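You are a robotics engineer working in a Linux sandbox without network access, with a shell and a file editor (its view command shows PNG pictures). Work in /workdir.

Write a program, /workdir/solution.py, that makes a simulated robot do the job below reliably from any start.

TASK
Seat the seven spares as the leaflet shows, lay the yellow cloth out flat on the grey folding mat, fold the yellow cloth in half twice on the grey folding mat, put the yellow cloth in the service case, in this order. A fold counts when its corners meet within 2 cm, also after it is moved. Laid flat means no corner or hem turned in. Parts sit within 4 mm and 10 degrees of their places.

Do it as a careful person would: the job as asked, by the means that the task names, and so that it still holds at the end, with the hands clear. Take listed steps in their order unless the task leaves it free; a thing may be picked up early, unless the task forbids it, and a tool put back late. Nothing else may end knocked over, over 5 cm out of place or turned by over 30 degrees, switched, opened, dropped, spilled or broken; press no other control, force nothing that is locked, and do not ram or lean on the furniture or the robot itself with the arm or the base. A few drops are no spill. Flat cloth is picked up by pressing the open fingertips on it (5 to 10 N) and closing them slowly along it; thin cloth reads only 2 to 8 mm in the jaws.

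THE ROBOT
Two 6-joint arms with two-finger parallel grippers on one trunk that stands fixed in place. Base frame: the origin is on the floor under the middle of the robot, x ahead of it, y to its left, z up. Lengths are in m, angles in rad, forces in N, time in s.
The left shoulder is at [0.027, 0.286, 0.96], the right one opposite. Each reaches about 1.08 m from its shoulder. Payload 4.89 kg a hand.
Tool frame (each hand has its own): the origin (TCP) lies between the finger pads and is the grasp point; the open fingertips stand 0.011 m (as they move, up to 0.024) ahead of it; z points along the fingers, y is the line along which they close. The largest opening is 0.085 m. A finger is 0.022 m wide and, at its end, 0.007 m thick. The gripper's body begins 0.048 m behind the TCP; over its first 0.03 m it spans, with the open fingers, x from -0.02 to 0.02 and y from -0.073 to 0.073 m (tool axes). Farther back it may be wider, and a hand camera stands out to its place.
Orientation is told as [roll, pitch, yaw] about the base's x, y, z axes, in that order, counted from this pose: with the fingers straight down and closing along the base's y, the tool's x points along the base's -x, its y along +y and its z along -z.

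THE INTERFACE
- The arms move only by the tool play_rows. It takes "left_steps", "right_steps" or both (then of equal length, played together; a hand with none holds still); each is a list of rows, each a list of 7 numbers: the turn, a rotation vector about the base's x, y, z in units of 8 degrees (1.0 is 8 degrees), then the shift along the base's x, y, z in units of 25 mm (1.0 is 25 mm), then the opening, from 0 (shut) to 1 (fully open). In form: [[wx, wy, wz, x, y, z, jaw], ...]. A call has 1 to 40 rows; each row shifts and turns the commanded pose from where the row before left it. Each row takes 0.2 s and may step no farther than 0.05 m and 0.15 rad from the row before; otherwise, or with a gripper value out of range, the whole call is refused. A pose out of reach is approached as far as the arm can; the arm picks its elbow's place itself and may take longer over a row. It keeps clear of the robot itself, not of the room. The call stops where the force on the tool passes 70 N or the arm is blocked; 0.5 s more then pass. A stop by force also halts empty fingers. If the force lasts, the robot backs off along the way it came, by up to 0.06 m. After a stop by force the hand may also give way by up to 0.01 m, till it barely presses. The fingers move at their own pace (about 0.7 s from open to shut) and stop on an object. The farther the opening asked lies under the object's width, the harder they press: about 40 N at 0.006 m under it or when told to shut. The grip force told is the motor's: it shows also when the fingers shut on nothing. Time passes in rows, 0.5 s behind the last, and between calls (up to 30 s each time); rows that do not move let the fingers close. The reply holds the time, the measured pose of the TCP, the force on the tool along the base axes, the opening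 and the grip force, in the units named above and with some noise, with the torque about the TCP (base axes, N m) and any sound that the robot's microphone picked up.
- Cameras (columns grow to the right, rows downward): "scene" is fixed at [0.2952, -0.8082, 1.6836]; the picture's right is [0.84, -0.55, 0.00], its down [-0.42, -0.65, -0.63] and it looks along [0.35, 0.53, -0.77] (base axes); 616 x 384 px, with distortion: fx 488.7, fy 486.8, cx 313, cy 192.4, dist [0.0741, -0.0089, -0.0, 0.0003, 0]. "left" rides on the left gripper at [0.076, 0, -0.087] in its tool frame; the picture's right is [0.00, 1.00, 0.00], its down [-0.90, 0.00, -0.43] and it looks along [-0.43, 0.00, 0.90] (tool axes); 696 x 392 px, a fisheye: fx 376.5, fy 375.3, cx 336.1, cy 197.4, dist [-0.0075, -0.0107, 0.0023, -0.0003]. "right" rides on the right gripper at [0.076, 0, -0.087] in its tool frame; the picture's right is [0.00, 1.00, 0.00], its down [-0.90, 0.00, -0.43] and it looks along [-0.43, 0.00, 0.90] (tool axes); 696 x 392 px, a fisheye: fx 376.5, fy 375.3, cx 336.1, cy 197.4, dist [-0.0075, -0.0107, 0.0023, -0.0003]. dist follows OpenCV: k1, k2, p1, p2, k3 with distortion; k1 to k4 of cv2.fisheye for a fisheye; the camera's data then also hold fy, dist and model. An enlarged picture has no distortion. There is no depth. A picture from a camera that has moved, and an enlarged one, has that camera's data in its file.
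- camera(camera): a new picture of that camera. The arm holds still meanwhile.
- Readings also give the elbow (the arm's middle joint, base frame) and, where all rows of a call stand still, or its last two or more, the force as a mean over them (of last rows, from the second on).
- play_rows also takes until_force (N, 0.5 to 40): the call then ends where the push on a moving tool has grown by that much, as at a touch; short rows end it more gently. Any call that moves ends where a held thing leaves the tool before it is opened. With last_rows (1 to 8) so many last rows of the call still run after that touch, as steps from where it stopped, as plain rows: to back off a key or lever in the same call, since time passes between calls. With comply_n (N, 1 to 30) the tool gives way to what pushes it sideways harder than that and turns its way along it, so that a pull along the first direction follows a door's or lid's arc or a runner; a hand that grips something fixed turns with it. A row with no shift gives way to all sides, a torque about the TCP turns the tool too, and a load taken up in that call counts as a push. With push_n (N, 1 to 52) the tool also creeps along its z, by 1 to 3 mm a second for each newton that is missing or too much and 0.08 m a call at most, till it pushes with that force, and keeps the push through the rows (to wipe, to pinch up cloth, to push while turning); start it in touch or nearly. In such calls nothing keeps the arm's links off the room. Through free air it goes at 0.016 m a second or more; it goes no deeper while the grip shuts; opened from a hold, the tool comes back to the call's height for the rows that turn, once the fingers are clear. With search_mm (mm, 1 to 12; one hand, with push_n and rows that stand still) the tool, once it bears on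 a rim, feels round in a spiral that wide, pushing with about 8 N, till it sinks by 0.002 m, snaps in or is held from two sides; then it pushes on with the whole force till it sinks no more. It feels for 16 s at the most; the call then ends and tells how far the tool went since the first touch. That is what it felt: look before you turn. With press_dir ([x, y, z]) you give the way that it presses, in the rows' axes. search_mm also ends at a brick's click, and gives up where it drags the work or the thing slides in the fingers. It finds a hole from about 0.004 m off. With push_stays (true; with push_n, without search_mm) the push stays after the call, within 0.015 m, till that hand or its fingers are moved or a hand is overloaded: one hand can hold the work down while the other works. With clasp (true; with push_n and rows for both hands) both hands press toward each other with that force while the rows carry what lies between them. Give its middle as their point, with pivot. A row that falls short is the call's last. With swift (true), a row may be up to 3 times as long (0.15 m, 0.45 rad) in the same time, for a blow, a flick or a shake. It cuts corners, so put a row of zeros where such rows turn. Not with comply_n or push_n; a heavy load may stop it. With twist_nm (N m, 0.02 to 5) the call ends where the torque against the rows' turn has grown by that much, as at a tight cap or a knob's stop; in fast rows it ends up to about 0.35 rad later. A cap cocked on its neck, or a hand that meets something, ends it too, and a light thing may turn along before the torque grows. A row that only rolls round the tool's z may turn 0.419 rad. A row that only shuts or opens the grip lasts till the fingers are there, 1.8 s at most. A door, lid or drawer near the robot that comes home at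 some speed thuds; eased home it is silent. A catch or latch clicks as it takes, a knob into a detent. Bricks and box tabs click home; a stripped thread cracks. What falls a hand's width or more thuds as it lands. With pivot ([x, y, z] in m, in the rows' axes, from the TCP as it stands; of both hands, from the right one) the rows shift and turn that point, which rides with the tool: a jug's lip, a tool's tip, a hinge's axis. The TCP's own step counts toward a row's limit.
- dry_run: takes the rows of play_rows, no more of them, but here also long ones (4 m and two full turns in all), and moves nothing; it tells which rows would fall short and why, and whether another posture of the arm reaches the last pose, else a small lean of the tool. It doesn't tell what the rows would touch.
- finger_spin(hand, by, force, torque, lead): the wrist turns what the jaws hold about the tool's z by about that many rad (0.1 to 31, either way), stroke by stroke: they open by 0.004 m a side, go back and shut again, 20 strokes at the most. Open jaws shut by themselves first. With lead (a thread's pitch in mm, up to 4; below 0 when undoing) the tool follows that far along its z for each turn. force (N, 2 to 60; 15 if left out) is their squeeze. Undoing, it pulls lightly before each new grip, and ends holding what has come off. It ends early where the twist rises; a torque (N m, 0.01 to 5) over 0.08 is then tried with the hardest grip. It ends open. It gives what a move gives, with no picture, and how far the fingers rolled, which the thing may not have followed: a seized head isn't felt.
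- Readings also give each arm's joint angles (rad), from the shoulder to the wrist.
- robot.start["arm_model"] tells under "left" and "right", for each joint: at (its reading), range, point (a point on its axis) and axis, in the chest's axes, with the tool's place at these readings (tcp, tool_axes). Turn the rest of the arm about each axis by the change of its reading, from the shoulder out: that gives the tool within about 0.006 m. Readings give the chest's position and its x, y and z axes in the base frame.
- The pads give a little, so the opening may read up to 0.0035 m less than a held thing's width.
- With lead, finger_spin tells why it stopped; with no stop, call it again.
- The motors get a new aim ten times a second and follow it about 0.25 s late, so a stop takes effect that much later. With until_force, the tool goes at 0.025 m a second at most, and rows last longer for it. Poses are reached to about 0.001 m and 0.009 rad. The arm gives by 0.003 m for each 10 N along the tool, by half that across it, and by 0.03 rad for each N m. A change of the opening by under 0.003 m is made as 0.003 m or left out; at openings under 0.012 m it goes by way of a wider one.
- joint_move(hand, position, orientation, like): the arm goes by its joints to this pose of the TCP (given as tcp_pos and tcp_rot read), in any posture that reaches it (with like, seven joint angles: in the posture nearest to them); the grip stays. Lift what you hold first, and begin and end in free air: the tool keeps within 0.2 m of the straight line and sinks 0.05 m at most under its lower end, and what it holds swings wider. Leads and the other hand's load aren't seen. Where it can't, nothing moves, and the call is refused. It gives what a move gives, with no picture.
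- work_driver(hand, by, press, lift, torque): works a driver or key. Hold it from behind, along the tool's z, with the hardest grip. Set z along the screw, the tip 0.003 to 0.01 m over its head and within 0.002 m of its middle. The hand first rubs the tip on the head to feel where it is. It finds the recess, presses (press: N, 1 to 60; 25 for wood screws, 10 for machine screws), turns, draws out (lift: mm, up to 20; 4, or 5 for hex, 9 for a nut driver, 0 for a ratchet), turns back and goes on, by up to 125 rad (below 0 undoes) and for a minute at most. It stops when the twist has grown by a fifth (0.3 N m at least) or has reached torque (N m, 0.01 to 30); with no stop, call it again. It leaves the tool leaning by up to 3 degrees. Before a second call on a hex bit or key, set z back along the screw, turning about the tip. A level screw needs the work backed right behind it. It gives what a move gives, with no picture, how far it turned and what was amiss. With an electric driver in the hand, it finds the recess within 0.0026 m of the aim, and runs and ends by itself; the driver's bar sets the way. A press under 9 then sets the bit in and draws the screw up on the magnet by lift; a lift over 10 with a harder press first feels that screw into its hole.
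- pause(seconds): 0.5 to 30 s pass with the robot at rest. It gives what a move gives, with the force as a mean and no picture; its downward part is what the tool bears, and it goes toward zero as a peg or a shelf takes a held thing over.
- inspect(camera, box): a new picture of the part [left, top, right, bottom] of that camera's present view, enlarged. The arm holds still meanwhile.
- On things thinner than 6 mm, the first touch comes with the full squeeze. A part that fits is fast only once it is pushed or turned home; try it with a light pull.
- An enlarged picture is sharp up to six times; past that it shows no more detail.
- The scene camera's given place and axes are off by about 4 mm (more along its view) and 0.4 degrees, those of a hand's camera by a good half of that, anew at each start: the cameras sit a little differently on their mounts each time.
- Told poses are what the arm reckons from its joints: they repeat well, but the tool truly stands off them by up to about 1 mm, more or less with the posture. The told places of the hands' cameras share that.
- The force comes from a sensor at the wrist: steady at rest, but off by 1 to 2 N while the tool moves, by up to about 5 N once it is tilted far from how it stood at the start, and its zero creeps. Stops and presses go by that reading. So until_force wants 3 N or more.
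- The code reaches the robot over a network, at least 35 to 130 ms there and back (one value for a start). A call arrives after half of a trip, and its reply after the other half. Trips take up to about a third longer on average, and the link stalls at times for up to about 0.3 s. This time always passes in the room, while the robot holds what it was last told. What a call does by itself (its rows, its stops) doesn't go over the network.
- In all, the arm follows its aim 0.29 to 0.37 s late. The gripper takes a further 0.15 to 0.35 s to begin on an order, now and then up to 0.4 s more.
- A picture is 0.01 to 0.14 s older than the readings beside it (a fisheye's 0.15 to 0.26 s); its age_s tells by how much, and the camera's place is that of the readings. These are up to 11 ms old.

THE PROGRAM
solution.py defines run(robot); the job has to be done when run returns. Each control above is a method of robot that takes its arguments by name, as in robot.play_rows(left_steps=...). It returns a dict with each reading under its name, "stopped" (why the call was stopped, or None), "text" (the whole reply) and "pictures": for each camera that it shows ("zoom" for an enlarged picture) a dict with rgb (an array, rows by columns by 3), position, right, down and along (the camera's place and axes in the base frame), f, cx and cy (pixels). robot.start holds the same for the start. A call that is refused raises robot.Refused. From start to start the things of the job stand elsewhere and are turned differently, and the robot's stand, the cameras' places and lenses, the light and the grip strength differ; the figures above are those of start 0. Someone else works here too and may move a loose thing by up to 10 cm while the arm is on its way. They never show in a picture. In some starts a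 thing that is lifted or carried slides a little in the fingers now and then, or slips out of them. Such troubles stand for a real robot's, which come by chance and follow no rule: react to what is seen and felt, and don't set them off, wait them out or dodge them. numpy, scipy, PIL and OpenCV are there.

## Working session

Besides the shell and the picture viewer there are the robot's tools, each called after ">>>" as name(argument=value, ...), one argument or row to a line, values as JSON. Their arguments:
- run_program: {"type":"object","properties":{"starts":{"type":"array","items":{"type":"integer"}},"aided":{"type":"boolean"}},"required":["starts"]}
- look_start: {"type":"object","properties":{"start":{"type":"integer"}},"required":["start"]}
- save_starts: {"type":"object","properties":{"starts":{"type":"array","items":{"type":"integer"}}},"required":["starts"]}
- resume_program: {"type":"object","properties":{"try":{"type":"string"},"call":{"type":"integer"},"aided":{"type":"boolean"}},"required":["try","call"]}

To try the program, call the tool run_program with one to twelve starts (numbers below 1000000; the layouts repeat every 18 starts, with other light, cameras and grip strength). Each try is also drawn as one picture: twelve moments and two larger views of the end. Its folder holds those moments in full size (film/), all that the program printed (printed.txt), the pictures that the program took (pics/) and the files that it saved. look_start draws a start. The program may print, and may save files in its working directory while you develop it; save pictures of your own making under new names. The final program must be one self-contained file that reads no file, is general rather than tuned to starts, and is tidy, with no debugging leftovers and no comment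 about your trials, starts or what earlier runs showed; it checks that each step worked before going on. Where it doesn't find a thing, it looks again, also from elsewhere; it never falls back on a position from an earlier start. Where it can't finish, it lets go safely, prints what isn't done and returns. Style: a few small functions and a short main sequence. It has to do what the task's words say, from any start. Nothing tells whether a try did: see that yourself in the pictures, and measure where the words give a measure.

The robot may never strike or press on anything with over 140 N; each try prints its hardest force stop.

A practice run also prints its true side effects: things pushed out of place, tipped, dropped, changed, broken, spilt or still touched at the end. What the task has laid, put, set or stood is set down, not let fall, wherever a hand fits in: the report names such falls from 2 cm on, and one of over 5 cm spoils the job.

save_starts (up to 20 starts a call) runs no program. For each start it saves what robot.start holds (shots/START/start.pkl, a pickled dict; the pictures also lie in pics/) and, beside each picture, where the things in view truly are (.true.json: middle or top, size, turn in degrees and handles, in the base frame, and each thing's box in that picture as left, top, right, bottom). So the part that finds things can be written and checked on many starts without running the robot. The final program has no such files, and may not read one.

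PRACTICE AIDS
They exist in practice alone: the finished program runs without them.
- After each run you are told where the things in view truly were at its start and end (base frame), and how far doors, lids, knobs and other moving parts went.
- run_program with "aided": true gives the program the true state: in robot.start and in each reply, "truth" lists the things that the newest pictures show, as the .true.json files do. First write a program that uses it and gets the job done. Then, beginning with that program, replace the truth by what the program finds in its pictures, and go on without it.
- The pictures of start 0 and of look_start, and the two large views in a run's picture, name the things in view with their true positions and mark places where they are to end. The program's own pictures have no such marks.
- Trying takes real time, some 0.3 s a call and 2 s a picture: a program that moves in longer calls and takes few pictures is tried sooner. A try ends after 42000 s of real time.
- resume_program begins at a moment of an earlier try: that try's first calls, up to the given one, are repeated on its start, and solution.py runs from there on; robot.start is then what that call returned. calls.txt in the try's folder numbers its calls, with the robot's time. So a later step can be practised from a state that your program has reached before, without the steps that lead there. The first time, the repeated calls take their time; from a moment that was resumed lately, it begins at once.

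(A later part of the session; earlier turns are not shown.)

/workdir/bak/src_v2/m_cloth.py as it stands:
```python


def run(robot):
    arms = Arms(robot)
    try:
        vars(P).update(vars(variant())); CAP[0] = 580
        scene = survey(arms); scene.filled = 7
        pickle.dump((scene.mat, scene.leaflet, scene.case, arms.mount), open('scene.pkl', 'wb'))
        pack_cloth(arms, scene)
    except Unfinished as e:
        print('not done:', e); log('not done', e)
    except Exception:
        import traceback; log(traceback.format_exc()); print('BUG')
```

```bash
cd /workdir && python3 dev/f2.py 144 && cat src/e_flat.py
```

```text
147_start162  L0  394 sl45 w[2.7 2.7] skew  +0 | F2 2    dx  +7 dy  +2 far moved  -1 gap 11 | stow dx  +5 dy  -4 gap 12
144_start145  L1  220 sl60 w[2.5 2.5] skew  -0 | F2 2    dx  +3 dy  -1 far moved  -0 gap 16 | stow dx  +5 dy  +1 gap 22
147_start163  L1  524 sl60 w[2.3 2.3] skew  -1 | F2 2    dx  +2 dy  +0 far moved  +1 gap 13 | stow dx  +3 dy  +0 gap 17
156_start1    L1  289 sl60 w[2.3 2.3] skew  -2 | F2 2    dx  +4 dy  +2 far moved  +0 gap 12 | stow dx  +6 dy  -3 gap 10
147_start164  L2  423 sl35 w[2.4 2.4] skew  -2 | F2 2    dx  +8 dy  +1 far moved  -1 gap 10 | stow dx  +6 dy  -2 gap 10
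156_start2    L2  171 sl40 w[2.4 2.4] skew  +8 | F2 None dx +17 dy  -5 far moved  -2 gap 26
152_start20   L2  192 sl40 w[2.2 2.2] skew  +1 | F2 2    dx +10 dy  +0 far moved  -1 gap 12 | stow dx +11 dy  -3 gap 18
144_start147  L3  186 sl60 w[2.7 2.4] skew  +1 | F2 2    dx  +1 dy  +1 far moved  -1 gap 11 | stow dx  +2 dy  -3 gap 21
147_start165  L3  434 sl60 w[2.4 2.4] skew  +3 | F2 2    dx  -1 dy  -3 far moved  +2 gap 10 | stow dx  -1 dy  -1 gap  9
156_start3    L3  161 sl60 w[2.5 2.5] skew  +2 | F2 2    dx  +1 dy  -1 far moved  +0 gap  8 | stow dx  +3 dy  +1 gap  9
144_start148  L4  279 sl60 w[2.7 2.4] skew  +1 | F2 2    dx  +0 dy  -1 far moved  +1 gap  9 | stow dx  +3 dy  -1 gap 11
144_start149  L5  250 sl45 w[2.4 1.6] skew  -7 | F2 2    dx -13 dy  +6 far moved  +0 gap 38 | stow dx  -9 dy +11 gap 40
147_start168  L6  417 sl60 w[2.4 2.4] skew  -1 | F2 2    dx  -1 dy  -2 far moved  +1 gap 14 | stow dx  -1 dy  -3 gap 13
156_start6    L6  215 sl60 w[2.3 2.3] skew  -2 | F2 2    dx  -1 dy  -4 far moved  +0 gap 10 | stow dx  -4 dy  -4 gap 15
144_start151  L7  194 sl60 w[2.3 2.3] skew  +2 | F2 2    dx  -8 dy  -9 far moved  +1 gap 17 | stow dx  -4 dy  -9 gap 17
144_start152  L8  210 sl60 w[2.4 2.4] skew  +6 | F2 2    dx  -1 dy  -6 far moved  +1 gap 13 | stow dx  -2 dy  -5 gap 18
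147_start170  L8  636 sl60 w[2.4 2.4] skew  +4 | F2 2    dx  +0 dy  -4 far moved  +2 gap 13 | stow dx  -1 dy  -4 gap 14
156_start9    L9  187 sl52 w[2.7 2.3] skew  +0 | F2 2    dx  -1 dy  -2 far moved  +1 gap  7 | stow dx  +0 dy  +1 gap  6
147_start172  L10 448 sl45 w[2.5 2.5] skew  +0 | F2 2    dx  +2 dy  -2 far moved  -1 gap 10 | stow dx  +0 dy  -3 gap  9
147_start173  L11 518 sl45 w[2.3 2.3] skew  -4 | F2 2    dx  -6 dy  +4 far moved  +0 gap 16 | stow dx  -4 dy  +5 gap 16
147_start174  L12 394 sl60 w[2.5 2.5] skew  +1 | F2 2    dx  +4 dy  +0 far moved  +0 gap  7 | stow dx  +1 dy  -7 gap 11
144_start157  L13 224 sl60 w[2.7 2.3] skew  +3 | F2 2    dx  +0 dy  -3 far moved  +1 gap 13 | stow dx  -1 dy  -3 gap 14
147_start175  L13 487 sl60 w[2.3 2.9] skew  +0 | F2 2    dx  +1 dy  +1 far moved  +0 gap 13 | stow dx  +0 dy  -4 gap 13
156_start211  L13 194 sl60 w[2.3 2.3] skew  -4 | F2 2    dx  +4 dy  +4 far moved  +0 gap 12 | stow dx  +3 dy  -3 gap 15
144_start158  L14 402 sl45 w[2.9 2.3] skew  -3 | F2 None dx  +4 dy  +5 far moved  -1 gap 23
147_start176  L14 780 sl45 w[2.7 2.4] skew  -3 | F2 2    dx  +0 dy  +2 far moved  +0 gap 14 | stow dx +11 dy  +2 gap 20
152_start32   L14 269 sl48 w[2.5 2.5] skew  -1 | F2 2    dx  +5 dy  +2 far moved  -1 gap 11 | stow dx  +6 dy  +2 gap 11
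156_start14   L14 273 sl48 w[2.3 2.3] skew  -2 | F2 None dx  +4 dy  +1 far moved  -1 gap  9
144_start160  L16 240 sl60 w[2.4 2.4] skew  +1 | F2 2    dx  +2 dy  -2 far moved  +0 gap  8 | stow dx  +3 dy  -1 gap 10
156_start214  L16 187 sl60 w[2.5 2.5] skew  -2 | F2 None dx  +1 dy  +0 far moved  +1 gap  9
147_start179  L17 587 sl5 w[10.9  2.8] skew  +0 | F2 1    dx -261 dy  +0 far moved  +2 gap 272
147_start179  L17 587 sl5 w[6.6 3.8] skew  +0 | F2 None dx -252 dy  +8 far moved  -3 gap 262
152_start53   L17 244 sl28 w[2.4 2.4] skew  -2 | F2 2    dx  +9 dy  +5 far moved  -1 gap 13 | stow dx +10 dy  +2 gap 12
151_start17   L17 254 sl25 w[2.8 3.6] skew  -1 | F2 None dx  +9 dy  +3 far moved  -3 gap 28
152_start179  L17 308 sl28 w[2.4 2.4] skew  -6 | F2 2    dx +16 dy  +8 far moved  -3 gap 24 | stow dx +14 dy  +1 gap 19
151_start71   L17 250 sl25 w[2.5 2.5] skew  -0 | F2 2    dx  +7 dy  +0 far moved  -1 gap 13 | stow dx  +5 dy  +2 gap 12
151_start179  L17 230 sl25 w[2.4 8.8] skew  +8 | F2 None dx -261 dy  -4 far moved  +0 gap 263
156_start35   L17 280 sl28 w[2.3 2.3] skew  -3 | F2 None dx  +8 dy  +2 far moved  +0 gap 10
152_start161  L17 315 sl28 w[2.6 2.6] skew  +1 | F2 2    dx  +4 dy  -7 far moved  +1 gap 14 | stow dx  +5 dy  -1 gap  9
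151_start89   L17 291 sl25 w[3.6 2.4] skew  -0 | F2 None dx +50 dy  +6 far moved +14 gap 77
151_start125  L17 211 sl25 w[2.4 3.2] skew  +2 | F2 None dx +33 dy +12 far moved -12 gap 61
156_start233  L17 233 sl28 w[2.4 2.4] skew  -6 | F2 None dx  +4 dy  +5 far moved  -1 gap 21
151_start143  L17 308 sl25 w[11.6  2.9] skew  -2 | F2 1    dx -272 dy  +7 far moved  -3 gap 279
151_start143  L17 308 sl25 w[6.4 4.3] skew  -2 | F2 None dx -250 dy +19 far moved  -8 gap 274
151_start107  L17 350 sl25 w[2.4 2.4] skew  -1 | F2 2    dx  +6 dy  -1 far moved  -1 gap 13 | stow dx  +6 dy  +3 gap 13
156_start17   L17 219 sl28 w[2.8 2.8] skew  -0 | F2 2    dx +11 dy  -1 far moved  +0 gap 16 | stow dx +13 dy  -5 gap 19
151_start215  L17 201 sl25 w[2.4 2.4] skew  -4 | F2 2    dx +10 dy  +4 far moved  -2 gap 20 | stow dx  +8 dy  -3 gap 15


# ---------------------------------------------------------------- handling the cloth

BITE = 0.037
PATIENCE = 4500
CAP = [1500]  #D


def cloth_place(scene):
    """Where the flat cloth's middle is to be: on the mat, a little toward where both arms reach best."""
    far_off = not reaches('left', np.r_[scene.mat[:2] + [0.1, 0], TABLE + 0.06], 0)
    return scene.mat[:2] + ([-0.024, 0.02] if far_off else [np.clip(0.3 * (0.6 - scene.mat[0]), -0.012, 0.012), 0])


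def far_yaws(scene):
    """The hands' yaws at the far hem. Where the right one must lean, its camera is turned away from the case."""
    return dict(left=-90, right=90 if reaches('right', np.r_[cloth_place(scene) + [0.12, -0.085], TABLE + 0.05], 90, 6) else -90)


def outward(tip, yaw):
    """The way along the line of the fingers that leads out of the cloth at a tip."""
    return np.sign(along(yaw + 90) @ tip.out) * along(yaw + 90)


def finger_goal(hand, inside, z, opening, slant, tip, yaw, pitch=0):
    """The goal with the outer fingertip inside a tip of the cloth, the lower one z over the mat and the hand slanted outward.
    The slant gives way to the trunk and to the arm's reach."""
    out = outward(tip, yaw)
    side = out @ along(yaw + 90)
    if (slant * out)[0] < -5:
        slant = np.clip(slant, *np.array([-1, 1]) * np.interp(tip.at[0] - inside * out[0], [0.37, 0.47], [18, 45]))
    toward = np.sign(along(yaw) @ (tip.at - ARM_ROOT[hand][:2]))
    slants = np.linspace(slant, np.clip(slant, -10, 10), 20)
    for pitch, slant in [(pitch, less) for less in slants] + [(pitch + toward * more, slants[-1]) for more in range(51)]:
        frame = axes(yaw, pitch, -side * slant)
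        middle = tip.at - out * (inside + opening / 2 * np.cos(np.radians(slant)))
        rise = z + (opening / 2 + 0.007) * abs(frame[2, 1]) + 0.008 * abs(frame[2, 0])
        point = np.r_[middle, MAT_TOP + rise] - frame[:, 2] * tip_ahead(opening)
        if reaches(hand, point + [0, 0, 0.025], yaw, pitch, -side * slant):
            break
    return dict(p=point, yaw=yaw, tilt=(pitch, -side * slant), w=opening)


def fingers(grips, inside, z, opening=0, slant=0, **leg):
    """A leg of finger goals for grips, which give each hand its tip, its yaw and perhaps a pitch."""
    return {**{hand: finger_goal(hand, inside, z, opening, slant, *grip) for hand, grip in grips.items()}, **leg}


def each(hands, n=None, **goal):
    return {**dict.fromkeys(hands, goal), 'n': n} if n else dict.fromkeys(hands, goal)


def has_cloth(arms, *hands):
    return all(arms.jaw[hand] == 0 and arms.width(hand) > 0.0009 for hand in hands)


def hand_yaw(hand, tip, usual, scene, beyond=0):
    """The yaw that closes the fingers most nearly across a tip, near the usual one, and what it costs in awkwardness.
    The hand needs room, also a little beyond the tip, and no finger may be drawn against the mat's edge."""
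    points, at = obstacles(scene), tip.at + beyond * tip.out

    def cost(yaw):
        out, pitch = outward(tip, yaw), abs(lean(hand, np.r_[at, MAT_TOP + 0.05], yaw, level=True)[0])
        room = clearance(at - 0.015 * out, yaw, 0.042, MAT_TOP, scene)
        camera = norm(points - [*at - 0.076 * along(yaw), TABLE + 0.11 - 0.0015 * pitch]).min()
        snags = off_mat(tip.at + 0.007 * out, scene) > 0 and off_mat(tip.at - 0.03 * out, scene) < 0.01
        return (abs(wrap(yaw - 90 - heading(tip.out), 180)) / 30 + max(0, abs(yaw - usual) - 75) / 30 + max(0, pitch - 20) / 5
                + 9 * (room < 0.003 or camera < 0.035 or snags or at[0] < scene.brink + 0.015))

    yaws = -35 * SIDE[hand] + wrap(heading(tip.out) + np.arange(0, 360, 15) + 35 * SIDE[hand])
    return min((cost(yaw), yaw) for yaw in yaws if abs(yaw + 35 * SIDE[hand]) < 145)[::-1]


def hover(arms, goals):
    """Bring hands from wherever they are to 5 cm over their goals; tells whether they got there."""
    far = {hand: norm((arms.pos(hand) - goal['p'])[:2]) > 0.06 for hand, goal in goals.items()}
    rise = {hand: dict(by=[0, 0, max(0, TABLE + 0.06 + 0.1 * far[hand] - arms.pos(hand)[2])]) for hand in goals}
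    high = [{hand: dict(goals[hand], by=[0, 0, 0.14]) for hand in goals if far[hand]}] * any(far.values())
    return arms.move(rise, *high, {hand: dict(goal, by=[0, 0, 0.05]) for hand, goal in goals.items()})


def close_along(arms, hands, *legs):
    """Press the fingertips on the cloth and shut them along it by way of the legs; shut them anew on a pleat that gave way."""
    arms.move(each(hands, 4), *legs, each(hands, w=0), push_n=7)
    if 'passed its limit' in str(arms.reading['stopped']):
        arms.move(each(hands, w=0.04), each(hands, 3, by=[0, 0, 0.03]))
        return
    if arms.reading['stopped'] and min(map(arms.width, hands)) > 0.016:
        arms.jaw.update({hand: arms.width(hand) for hand in hands})
        arms.move(each(hands, 2), each(hands, 5, w=0.014), each(hands, w=0), push_n=7)
    if arms.reading['stopped']:
        arms.move(each(hands, w=0), push_n=7)
    for _ in range(3):
        loose = [hand for hand in hands if arms.width(hand) > 0.004 and arms.reading[hand + '_finger_force'] < 12]
        arms.say('tighten', *loose)  #D
        if loose:
            arms.move({hand: dict(w=arms.width(hand) + 0.003) for hand in loose}, each(loose, w=0), each(loose, 2), push_n=7)


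def pinch(arms, grips, bite=BITE, thick=0.0012):
    """Pinch the cloth at its edge: one finger presses on it while the other, down on the mat, ploughs the edge up against that one."""
    def jaws(opening, z=0.003, **leg):
        slant = min(17, np.degrees(thick / (opening + 0.007)))
        return fingers(empty, bite - opening, z, opening, slant, **leg)

    wide = bite + 0.002 + thick
    for _ in range(3):
        empty = {hand: grip for hand, grip in grips.items() if not has_cloth(arms, hand)}
        if not hover(arms, jaws(wide)):
            return False
        empty = {hand: (edge_near(arms, hand, tip), yaw) for hand, (tip, yaw) in empty.items()}
        if any(tip is None for tip, _ in empty.values()):
            return False
        arms.move(jaws(wide, 0.03))
        arms.move(jaws(wide, 0.009, step=0.005), jaws(wide, step=0.0021), until_force=8)
        if any(arms.pos(hand)[2] > goal['p'][2] + 0.012 for hand, goal in jaws(wide).items()):
            log('   LANDED HIGH')  #D
            arms.move(each(empty, 2, by=[0, 0, 0.04]))
            return False
        close_along(arms, empty, *[jaws(opening, n=2) for opening in np.linspace(wide, 0.015, 4)[1:]])
        arms.say('shut', *empty)  #D
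        arms.move(each(empty, 2, by=[0, 0, 0.02 if thick < 0.002 else 0.01]))
        arms.say('pinch', *empty)  #D
        if has_cloth(arms, *grips):
            return True
    return False


def gather(arms, grips):
    """Pinch up a ridge of cloth across each tip; tells whether all hands hold one.
    The fingertips come down toward the hems, to sweep a curled one outward."""
    def at(back, z, **leg):
        moved = {hand: (tip._replace(at=tip.at + back * unit(middle - tip.at)), *rest) for hand, (tip, *rest) in empty.items()}
        return fingers(moved, -0.021, z, 0.042, **leg)

    middle = np.mean([tip.at for tip, *_ in grips.values()], 0)
    for _ in range(3):
        empty = {hand: grip for hand, grip in grips.items() if not has_cloth(arms, hand)}
        if not hover(arms, at(0, 0.004)):
            return False
        arms.move(at(0.015, 0.022, step=0.015), at(0.015, 0.012, n=2), at(0.003, 0.005, n=4), at(0, 0.004, n=1), until_force=15)
        close_along(arms, empty, each(empty, 7, w=0.014))
        arms.move(each(empty, 3, by=[0, 0, 0.02]))
        arms.say('gathered', *empty)  #D
        if has_cloth(arms, *grips):
            return True
    return False


def release(arms):
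    """Lower whatever holds the cloth to the table, open it and lift it clear."""
    for hand in HANDS:
        if arms.jaw[hand] == 0:
            if has_cloth(arms, hand) and arms.pos(hand)[2] > TABLE + 0.05:
                arms.go(hand, dict(p=[*arms.pos(hand)[:2], TABLE + 0.04]), step=0.005, until_force=4)
            arms.go(hand, dict(w=0.04), dict(by=[0, 0, 0.06]))


def visit(arms, scene, tips):
    """For each tip that can be got at, a grip of the nearer hand, with the other one out of its way."""
    for tip in sorted(tips, key=lambda tip: (tip.at[1] > scene.mat[1] - 0.05, heading(tip.out))):
        hand = 'left' if tip.at[1] > scene.mat[1] - 0.05 else 'right'
        yaw, cost = hand_yaw(hand, tip, arms.angles(hand)[0], scene, 0.01)
        log('   visit', hand, tip.at, round(heading(tip.out)), round(tip.flaw * 1000), round(yaw), round(cost, 1))  #D
        if cost < 6:
            stand_by(arms, HANDS[hand == 'left'], scene)
            yield {hand: (tip, yaw)}, tip.flaw


def iron(arms, grip, depth):
    """Pin the cloth with one finger, skim outward with the other and press it down on what is turned up."""
    def spread(opening, z=0.002, skim=0.004, **leg):
        return fingers(grip, pin - opening, z, opening, -np.degrees(skim / (opening + 0.007)), **leg)

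    pin = np.clip(depth + 0.04, 0.06, 0.09)
    if hover(arms, spread(0.016)):
        arms.move(spread(0.016, 0.015, step=0.02), spread(0.016, n=3))
        strokes = [spread(opening, n=3) for opening in np.linspace(0.016, pin - 0.012, 5)[1:]]
        arms.move(each(grip, 3), *strokes, each(grip, 2), spread(pin - 0.012, skim=0, n=4), each(grip, 3), push_n=6)
        arms.move(each(grip, 3, by=[0, 0, 0.05]))


def uncurl(arms, grip, height, pile=0):
    """Bend a raised corner the other way: press its tip down and push it back a little, so that the cloth behind it arches.
    A single layer stretches outward as it goes down; one that lies on a pile of others hardly does."""
    def at(more, z, opening=0.026, **leg):
< truncated lines 236-306 >
...), both(x + 0.035, 0.05)
        yaws = dict(left=-45, right=45)
        arms.move(dict(short, step=0.035), both(end, 0.04), step=0.02)
    else:
        hems = {hand: (Tip(np.array([x + CLOTH / 2, y + side * width / 2]), along(0)), yaws[hand]) for hand, side in SIDE.items()}
        arms.move(fingers(hems, 0.1, 0.08, step=0.03), fingers(hems, BITE, 0.05, step=0.015))
        arms.move(each(HANDS, w=OPEN), each(HANDS, 3), each(HANDS, 3, by=[0.02, 0, 0.02]))
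    arms.say('laid', *HANDS)  #D


def roomy(scene):
    """Whether the trunk leaves room to slant the hands toward it at the table's edge."""
    return scene.brink > 0.35


def overhang(scene):
    """How far a hem is to stand out over the table's edge."""
    return 0.018 if roomy(scene) else 0.016


def hem_grip(left, right, scene):
    """Each hand's y and pitch on the near hem: the wrists keep apart, and away from the left shoulder."""
    splay, away = np.clip(200 * (0.2 - left + right), 0, 25), np.clip(150 * (left - 0.12), 0, 15)
    if not roomy(scene):
        splay = 100 * (0.235 - left + right)
        away = splay + 200 * (left - 0.125)
    return dict(left=(left, splay - away), right=(right, splay + away))


def on_hem(grip, x, z, slant, opening=0, shift=0, **leg):
    """A leg with both hands closing along x and slanted toward the robot, the nearer fingertips at x and z over the table."""
    cos, sin = along(slant)
    for hand, (y, pitch) in grip.items():
        yaw, roll = -90 * SIDE[hand], slant * SIDE[hand]
        tip = [x, y + shift, TABLE + z] + opening / 2 * np.array([cos, 0, sin]) - 0.011 * abs(along(pitch)[1]) * np.array([sin, 0, -cos])
        leg[hand] = dict(p=tip - tip_ahead(opening) * axes(yaw, pitch, roll)[:, 2], yaw=yaw, tilt=(pitch, roll), w=opening)
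    return leg


def least_slant(grip, x, shift, wanted):
    """The slant nearest to the wanted one with which both hands reach x."""
    return next((slant for slant in range(wanted, 50) if all(reaches(hand, goal['p'], goal['yaw'], *goal['tilt'])
                                                             for hand, goal in on_hem(grip, x, 0.04, slant, 0, shift).items())), 50)


def take_faces(arms, scene, grip, thinnest=0, thickest=0.02):
    """Scoop up the hem that overhangs the table's edge and grip it by its faces, which does not crease it.
    Gives the hands' slant, or None if they do not both hold as much cloth as they should."""
    def at(x, z, opening=OPEN, less=0, **leg):
        return on_hem(grip, scene.brink + x, max(z, 0.006 - opening * along(slant - less)[1]), slant - less, opening, **leg)

    def before(z):
        return at(-hang - 0.025, z, less=7)

    hang = overhang(scene)
    hover(arms, on_hem(grip, scene.brink, 0.03, 0, OPEN))
    for slant in range(60, 0, -4):
        if arms.can(before(0.03), before(-0.03), at(-0.005, -0.03), at(-0.001, 0.006, 0.004)):
            break
    arms.move(before(0.03), before(-0.03), step=0.025)
    arms.move(at(-0.005, -0.03), step=0.012, until_force=8)
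    arms.say('under', *HANDS)  #D
    arms.move(at(-0.005, -0.024, n=2), at(-0.0025 - hang / 4, -0.013, n=3), at(-0.003, 0.002, n=4),
              *[at(-0.003, 0.002, opening, n=5) for opening in (0.06, 0.035, 0.014)], at(0.017 - hang, 0.0065, 0.004, n=1),
              each(HANDS, w=0), each(HANDS, 2))
    arms.say('faces%d' % slant, *HANDS)  #D
    if has_cloth(arms, *HANDS) and all(thinnest < arms.width(hand) < thickest for hand in HANDS):
        return slant
    arms.move(at(-0.01, -0.009, 0.035, n=4), each(HANDS, 3), before(-0.03), before(0.05), step=0.02)
    return None


def slide_out(arms, scene, hems, hang):
    """Press on the cloth just inside two places of its hem and push them out over the table's edge; gives them as then seen."""
    span, middle = hems['left'].at - hems['right'].at, (hems['left'].at + hems['right'].at) / 2
    aside = np.clip(middle[1] - scene.mat[1], -0.01, 0.03) if roomy(scene) else -0.02
    goal = np.array([scene.brink - hang, scene.mat[1] + aside])
    pitches = hem_grip(goal[1] + norm(span) / 2, goal[1] - norm(span) / 2, scene)

    def grips(part):
        pose = np.r_[middle + part * (goal - middle), (1 - part) * (heading(span) - 90)]
        return {hand: (Tip(placed([0, side * norm(span) / 2], pose), along(pose[2] + 180)), pose[2] - 90 * side, pitches[hand][1])
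                for hand, side in SIDE.items()}

    if not hover(arms, fingers(grips(0), 0.025, 0.004, 0.016)):
        return None
    arms.move(fingers(grips(0), 0.025, 0.015, 0.016, step=0.02), fingers(grips(0), 0.025, 0.004, 0.016, n=3))
    arms.move(each(HANDS, 4), *[fingers(grips(part), 0.025, 0.004, 0.016, step=0.015) for part in (1 / 3, 2 / 3, 1)], each(HANDS, 2), push_n=5)
    arms.say('slid', *HANDS)  #D
    arms.move(each(HANDS, 3, by=[0, 0, 0.06]))
    seen = {hand: edge_near(arms, hand, tip, lowest=True) for hand, (tip, *_) in grips(1).items()}
    log('   overhang', [tip and round((scene.brink - tip.at[0]) * 1000) for tip in seen.values()], [[round((scene.brink - c[0]) * 1000), round((c[2] - 0.741) * 1000)] for t in arms.thing('yellow cloth') for c in t['own_corners'] if c[0] < scene.brink + 0.05])  #D
    return seen if all(seen.values()) else None


def turn_over(arms, scene, hems):
    """Take the near hem by its faces, let the cloth hang before the table and draw it onto the mat, other side up.
    At the far end the hands are pitched less, so that the right camera passes over the seated spares."""
    edge, hang, (x, y) = scene.brink, overhang(scene), cloth_place(scene)
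    for goal in hang + 0.002, hang, hang - 0.004, hang - 0.008:
        hems = slide_out(arms, scene, hems, goal)
        if not hems:
            return False
        grip = hem_grip(hems['left'].at[1], hems['right'].at[1], scene)
        slant = all(-0.011 < edge - tip.at[0] - hang < 0.008 for tip in hems.values()) and take_faces(arms, scene, grip)
        if slant:
            break
    else:
        return False

    def at(x, z, slant=0, **leg):
        return on_hem(grip, x, z, slant, shift=shift, **leg)

    shift, end = y - (grip['left'][0] + grip['right'][0]) / 2, x + CLOTH / 2 - 0.012
    arms.move(on_hem(grip, edge + 0.03, 0.1, slant, step=0.02), at(edge + 0.08, 0.2, slant / 2), at(edge + 0.08, 0.3), step=0.035)
    arms.say('hung', *HANDS)  #D
    if has_cloth(arms, *HANDS):
        arms.move(at(edge - 0.04, 0.29), at(edge - 0.04, 0.12), at(edge + 0.05, 0.08), step=0.04)
    grip = {hand: (place, pitch + SIDE[hand] * max(0, grip['right'][1] - 12)) for hand, (place, pitch) in grip.items()}
    slant = least_slant(grip, end, shift, 0)
    arms.move(at(end - 0.06, 0.06, slant, step=0.03), at(end, 0.018, slant), step=0.015)
    arms.say('laid', *HANDS)  #D
    arms.move(each(HANDS, w=0.06), each(HANDS, 3), each(HANDS, 3, by=[0, 0, 0.04]))
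    return True


def near_hem(cloth):
    """A place for each hand on a straight hem that faces the robot; None if there is no such hem.
    It is close to a corner that lies open, and leaves one that is turned in free to fall out."""
    ends = []
    for a, b in permutations(cloth.tips, 2):
        span, hem = a.at - b.at, np.roll(cloth.outline, -a.index, 0)[:(b.index - a.index) % len(cloth.outline)]
        bow = abs(cross(hem - b.at, unit(span))).max()
        if 0.24 < norm(span) < 0.29 and abs(wrap(heading(span) - 90)) < 40 and bow < 0.018 and a.flaw + b.flaw < 5:
            ends.append((a.flaw + b.flaw + bow / 0.008, a.at, b.at))
    if cloth.area > 0.85:
        ends = [(0, *corners_of(cloth)[[3, 0]])]
    if not ends:
        return None
    _, left, right = min(ends, key=lambda end: end[0])
    inside = [0.021 if any(tip.flaw < 2 and norm(tip.at - end) < 0.012 for tip in cloth.tips) else 0.04 for end in (left, right)]
    return dict(left=hem_at(left, right, inside[0] / norm(left - right)), right=hem_at(left, right, 1 - inside[1] / norm(left - right)))


def hem_pair(hems, scene):
    """Grips to pinch the hem at these places, or None if the hands cannot get there."""
    turn = heading(hems['left'].at - hems['right'].at) - 90
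    fits = {hand: hand_yaw(hand, tip, far_yaws(scene)[hand] + turn, scene) for hand, tip in hems.items()}
    return {hand: (tip, fits[hand][0]) for hand, tip in hems.items()} if max(cost for _, cost in fits.values()) < 3 else None


def best_pair(cloth, scene, failed):
    """Grips at the two tips most like neighbouring corners, or None."""
    pairs = []
    for a, b in permutations(cloth.tips, 2):
        span = a.at - b.at
        if 0.18 < norm(span) < 0.3 and abs(wrap(heading(span) - 80)) < 90:
            beyond = cross(span, cloth.outline.mean(0) - b.at) < 0
            first, second = (a, b) if beyond else (b, a)
            hem = np.roll(cloth.outline, -first.index, 0)[:(second.index - first.index) % len(cloth.outline)]
            cost = a.flaw + b.flaw + max(0, abs(norm(span) - CLOTH) - 0.005) / 0.015 + abs(wrap(heading(span) - 90)) / 60
            cost += abs(cross(hem - b.at, unit(span))).max() / 0.015 + 4 * (tries_at(a.at, failed) + tries_at(b.at, failed))
            pairs.append((cost + (not beyond), len(pairs), dict(left=a, right=b), heading(span)))
    for cost, _, tips, way in sorted(pairs)[:4]:
        fits = {hand: hand_yaw(hand, tip, way - 180 * (hand == 'left'), scene) for hand, tip in tips.items()}
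        log('   pair %.1f' % cost, tips['left'].at, tips['right'].at, fits)  #D
        if max(cost for _, cost in fits.values()) < 3:
            return {hand: (tip, fits[hand][0]) for hand, tip in tips.items()}
    return None


def best_corner(cloth, scene, last, failed):
    """A grip for one hand at the likeliest corner, far from the last grip if there was one, or None."""
    grips = []
    for tip in cloth.tips:
        hand = 'left' if tip.at[1] > scene.mat[1] - 0.2 and norm(tip.at - ARM_ROOT['left'][:2]) < norm(tip.at - ARM_ROOT['right'][:2]) + 0.15 else 'right'
        yaw, cost = hand_yaw(hand, tip, 0, scene)
        if cost < 8:
            cost += tip.flaw - sum(norm(tip.at - place) for place in last) / 0.02 + 9 * tries_at(tip.at, failed)
            grips.append((cost, len(grips), {hand: (tip, yaw)}))
    log('   corner', grips and min(grips))  #D
    return min(grips)[2] if grips else None


def neighbour(arms, scene):
    """With the cloth trailing from a corner in the left hand, a grip for the right at the next corner or the hem near it, or None."""
    held = arms.pos('left')[:2]
    cloth = see_cloth(arms, scene, held - [0, 0.2], 'right', 1)
    if cloth is None or norm(cloth.outline - held).max() < 0.265:
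        return None
    reach = norm(cloth.outline - held)
    aside = cross(cloth.outline - held, unit(cloth.outline[reach.argmax()] - held))
    tips = [tip for tip in cloth.tips if 0.21 < reach[tip.index] < 0.275]
    for side in 1, -1:
        k = (side * aside * (abs(reach - min(0.255, reach.max() - 0.045)) < 0.02)).argmax()
        hem = hem_at(*cloth.outline.take([k - 8, k + 8], 0, mode='wrap'), 0.5)
        tips.append(hem._replace(flaw=np.interp(side * aside[k], [0.05, 0.1, 0.2], [3, 1.6, 1.2]), index=k))
    fits = [(tip, *hand_yaw('right', tip, heading(held - tip.at), scene)) for tip in tips if abs(aside[tip.index]) > 0.05]
    tip, yaw, cost = min(fits, key=lambda fit: fit[0].flaw + max(0, fit[2] - 1), default=(None, 0, 9))
    log('   neighbour', tip, yaw, cost)  #D
    return {'right': (tip, yaw)} if cost < 4 else None


def in_place(cloth, scene):
    """Whether the cloth lies about square on the mat and within its edges."""
    corners = local(corners_of(cloth), scene.mat)
    return abs(corners).max() < 0.176 and abs(wrap(heading(corners[1] - corners[0]))) < 10


def lies_flat(cloth, scene):
    whole = abs(sides_of(corners_of(cloth)) - CLOTH - 0.003).max() < 0.011
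    return whole and in_place(cloth, scene) and clean_corners(cloth) and not flaws(cloth, 0.018)


def smooth(arms, scene, cloth):
    """Iron out what is turned in on the open cloth and flatten its raised corners; gives the cloth as it then lies."""
    turned_in = flaws(cloth, 0.012, seams(cloth))
    if 0 < len(turned_in) <= 8:
        for job in visit(arms, scene, turned_in):
            iron(arms, *job)
        cloth = find_cloth(arms, scene, cloth_place(scene))
    for _ in range(2):
        raised = [tip for tip in corner_tips(arms, scene, cloth) if tip.flaw > 0.005]
        if not raised:
            break
        for job in visit(arms, scene, raised):
            uncurl(arms, *job)
        cloth = find_cloth(arms, scene, cloth_place(scene))
    return cloth


def flatten(arms, scene, at):
    """Lay the cloth out flat on the mat: take it up by ever better corners until it is open, then smooth both its sides."""
    last, failed, areas, turns = [], [], [0], 0
    while arms.reading['clock'] < PATIENCE:
        if arms.reading['clock'] > CAP[0]: break  #D
        cloth = find_cloth(arms, scene, at)
        at = cloth_place(scene)
        if turns and cloth.area > 0.86 and in_place(cloth, scene):
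            cloth = smooth(arms, scene, cloth)
            log('SMOOTH', turns, arms.n, round(arms.reading['clock'])); truth_gaps(arms)  #D
            if turns >= 2 and lies_flat(cloth, scene):
                return cloth
        gaining = cloth.area > 0.47 and (len(areas) < 3 or cloth.area > min(0.9 + 0.2 * (len(areas) > 6), max(areas[:-1]) + 0.04))
        hems = gaining and len(failed) < 2 and near_hem(cloth)
        if hems and not failed and all(abs(tip.at[1] - scene.mat[1]) < 0.165 for tip in hems.values()):
            if turn_over(arms, scene, hems):
                last, areas, turns = [], areas + [cloth.area], turns + 1
            else:
                failed.append(hems['left'].at)
            continue
        hem = hems and cloth.area > 0.85 and hem_pair(hems, scene)
        grips = hem or gaining and best_pair(cloth, scene, failed) or best_corner(cloth, scene, last, failed)
        if not grips or floor_at(cloth.outline.mean(0), scene) > MAT_TOP:
            pluck(arms, scene, cloth)
            last, failed, areas, turns = [], [], [0], 0
            continue
        if len(grips) == 1:
            stand_by(arms, HANDS['left' in grips], scene)
        if not pinch(arms, grips):
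            failed += [tip.at for hand, (tip, _) in grips.items() if not has_cloth(arms, hand)]
            release(arms)
            stand_by(arms, 'left', scene)
            scene.case = find_case(arms, scene.filled, scene.case)
        elif len(grips) == 2:
            lay(arms, scene, not hem)
            last, failed, areas, turns = [], [], areas + [cloth.area], 2 if hem else 0
        else:
            last, failed, areas, turns = [arms.pos(hand)[:2] for hand in grips if trail(arms, scene, hand)], [], [0], 0
            grips = has_cloth(arms, 'left') and neighbour(arms, scene)
            if grips and pinch(arms, grips):
                lay(arms, scene, True)
                last = []
        release(arms)
    raise Unfinished('the cloth could not be laid flat')
```

```bash
cd /workdir && ls runs | tail -70 | tr '\n' ' '; ls runs/156_start233 | head -50; cat src/m_cloth.py; cat src/x_v.py; cat dev/zoom.py; cat dev/hist.py
```

```text
151_start71 151_start89 152_start125 152_start143 152_start161 152_start17 152_start179 152_start20 152_start215 152_start26 152_start32 152_start53 152_start71 152_start89 153_start180 153_start181 153_start182 153_start183 153_start184 153_start185 153_start189 153_start206 153_start211 153_start212 153_start214 153_start233 154_start0 154_start13 154_start16 154_start2 154_start4 154_start5 154_start8 154_start9 155_start0 155_start1 155_start13 155_start14 155_start16 155_start17 155_start2 155_start4 155_start5 155_start7 155_start8 155_start9 156_start1 156_start14 156_start17 156_start2 156_start206 156_start211 156_start214 156_start233 156_start3 156_start35 156_start6 156_start9 157_start198 157_start199 157_start200 157_start201 157_start202 157_start203 157_start224 157_start229 157_start230 157_start231 157_start232 157_start251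 calls.txt
film
film.png
log.txt
oc_258.pkl
pics
printed.txt
scene.pkl
solution.py
st_142.pkl
st_190.pkl
st_222.pkl
sv_057_left.jpg
sv_057_left.pkl
sv_069_right.jpg
sv_069_right.pkl
sv_090_left.jpg
sv_090_left.pkl
sv_110_left.jpg
sv_110_left.pkl
sv_139_left.jpg
sv_139_left.pkl
sv_187_left.jpg
sv_187_left.pkl
sv_219_left.jpg
sv_219_left.pkl
sv_233_left.jpg
sv_233_left.pkl
sv_235_f0_s.jpg
sv_254_left.jpg
sv_254_left.pkl
sv_259_f1_s.jpg
sv_263_left.jpg
sv_263_left.pkl
sv_276_right.jpg
sv_276_right.pkl
sv_284_left.jpg
sv_284_left.pkl
sv_304_right.jpg
sv_304_right.pkl
sv_322_left.jpg
sv_322_left.pkl
sv_337_left.jpg
sv_337_left.pkl


def run(robot):
    arms = Arms(robot)
    try:
        vars(P).update(vars(variant())); CAP[0] = 640
        if P.redo:
            global even_top
            real, count = even_top, []
            def even_top(cloth):
                count.append(1); ok = real(cloth); log('REAL even_top', ok)
                return len(count) > 1 and ok
        scene = survey(arms); scene.filled = 7
        pickle.dump((scene.mat, scene.leaflet, scene.case, arms.mount), open('scene.pkl', 'wb'))
        pack_cloth(arms, scene)
    except Unfinished as e:
        print('not done:', e); log('not done', e)
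    except Exception:
        import traceback; log(traceback.format_exc()); print('BUG')


def variant():
    import fcntl
    with open('/workdir/queue.txt', 'r+') as f:
        fcntl.flock(f, fcntl.LOCK_EX); lines = f.read().split('\n'); f.seek(0); f.truncate(); f.write('\n'.join(lines[1:]))
    log('VARIANT', lines[0])
    return SimpleNamespace(**eval('dict(%s)' % lines[0]))


def report(arms, scene, at, tag):
    cloth = find_cloth(arms, scene, at)
    flaws(cloth, 0.012); truth_gaps(arms)
    log(tag, arms.n, round(arms.reading['clock']))
    return cloth


def report_case(arms, scene, tag='STOW'):
    cloth = see_cloth(arms, scene, placed([-0.059, 0], scene.case), 'right', 3, 0.14)
    if cloth: flaws(cloth, 0.012); log('   in case', local(cloth.outline, scene.case).min(0) + [0.059, 0], local(cloth.outline, scene.case).max(0) + [0.059, 0]); truth_gaps(arms)
    log(tag, arms.n, round(arms.reading['clock']))
    sideview(arms, np.r_[placed([-0.059, 0], scene.case), 0.75], 'case', 0.1)
    return cloth
"""zoom.py cols w RUN:n[:corner] ..."""
import sys
A=sys.argv[1:]; sys.argv=['',"runs/"+A[2].split(':')[0]]
exec(open('dev/hist.py').read().split("if __name__")[0])
ims=[]
for a in A[2:]:
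    a=a.split(':'); r='runs/'+a[0]; mat=np.array([*M[int(r.split('start')[1])%18],0]); scene.mat=mat; scene.case=mat+[-0.018,-0.293,0]; scene.leaflet=mat+[0.3,-0.3,0]
    p=load(int(a[1])); mid=unproject(p,np.array(p['rgb'].shape[1::-1])/2,CLOTH_TOP)[:2]; c=trace(p,mid,0.28,scene)
    if len(a)>2 and a[2]=='r': im=p['rgb'][::-1,::-1,::-1].copy(); im=cv2.resize(im,(500,500))
    else:
        at,h=(corners_of(c)[int(a[2])],0.045) if len(a)>2 else (c.outline.mean(0),0.1)
        im=np.nan_to_num(sample(p,grid(at,h,h/250),CLOTH_TOP)).astype(np.uint8)[::-1,::-1,::-1].copy()
        if len(a)==2: m=seams(c,0.012); print(a,c.area,(sides_of(corners_of(c))*1000).round(),len(m),(norm(m-corners_of(c)[1])<0.06).sum())
        else: print(a,[(round(t.flaw,1),round(norm(t.at-at)*1000)) for t in c.tips if norm(t.at-at)<0.03],[round(t.flaw*1000) for t in flaws(c,0.012)])
    cv2.putText(im,':'.join(a)[4:],(5,25),0,0.8,(255,255,255),2); ims.append(im)
sheet(ims,int(A[0]),int(A[1]))
"""top views of the cloth in a final-build run: hist.py RUNDIR [first last cols w]"""
import sys, glob, json, cv2, numpy as np
sys.path.insert(0,'dev'); from sheet import sheet
from multiprocessing import Pool
exec(open('bak/solution_v3.py').read())
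M={0:(0.688,-0.007),15:(0.688,-0.007),1:(0.788,0.143),2:(0.638,0.143),3:(0.788,0.093),16:(0.788,0.093),4:(0.738,-0.007),6:(0.738,-0.007),5:(0.688,0.093),7:(0.738,0.043),12:(0.738,0.043),8:(0.788,-0.007),9:(0.688,0.043),10:(0.688,0.043),11:(0.688,0.043),13:(0.738,0.193),14:(0.688,0.193),17:(0.488,0.143)}
r=sys.argv[1]; mat=np.array([*M[int(r.split('start')[1])%18],0])
scene=SimpleNamespace(mat=mat,brink=mat[0]-0.218,case=mat+[-0.018,-0.293,0],leaflet=mat+[0.3,-0.3,0],filled=7,loose=[])
def load(n):
    p={k:np.array(v) if isinstance(v,list) else v for k,v in json.load(open(r+'/pics/%03d_zoom.json'%n)).items()}
    p['rgb']=cv2.imread(r+'/pics/%03d_zoom.png'%n)[...,::-1]; return p
def job(n):
    pos=json.load(open(r+'/pics/%03d_zoom.json'%n))['position']
    if abs(pos[2]-1.2275)>0.016 or pos[1]<mat[1]-0.34: return None
    p=load(n)
    im=np.nan_to_num(sample(p,grid(mat-[0.03,0,0],0.22,0.001),CLOTH_TOP)).astype(np.uint8)[::-1,::-1,::-1].copy()
    g=np.nan_to_num(sample(p,grid(mat,0.17,0.005),MAT_TOP)).reshape(-1,3); g=g[(g[:,2]>0.75*g[:,0])&(g[:,2]>20)]
    if len(g)>50: g=np.median(g,0); p['rgb']=p['rgb']*np.float32(g[1]/g*[0.93,1,0.985])
    c=trace(p,np.array(pos[:2])+[0.155,0],0.28,scene); t=''
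    if c:
        t='%.2f'%c.area
        if c.area>0.86: t+=' '+'w'*int(abs(sides_of(corners_of(c)) - CLOTH - 0.003).max() >= 0.011)+'p'*(not in_place(c,scene))+'c'*(not clean_corners(c))+'f'*bool(flaws(c,0.018))
        else: t+=' %s'%folds_seen(c,scene) if folds_seen(c,scene) else ''
    cv2.putText(im,'%d %s'%(n,t),(5,35),0,1.3,(255,255,255),3); return im
if __name__=='__main__':
    a,b,cols,w=(list(map(int,sys.argv[2:]))+[0,99999,10,195][len(sys.argv[2:]):])
    with Pool(8) as pool: ims=[i for i in pool.map(job,[n for n in sorted(int(f.split('/')[-1].split('_')[0]) for f in glob.glob(r+'/pics/*_zoom.json')) if a<=n<=b]) if i is not None]
    print(len(ims)); sheet(ims,cols,w)
```

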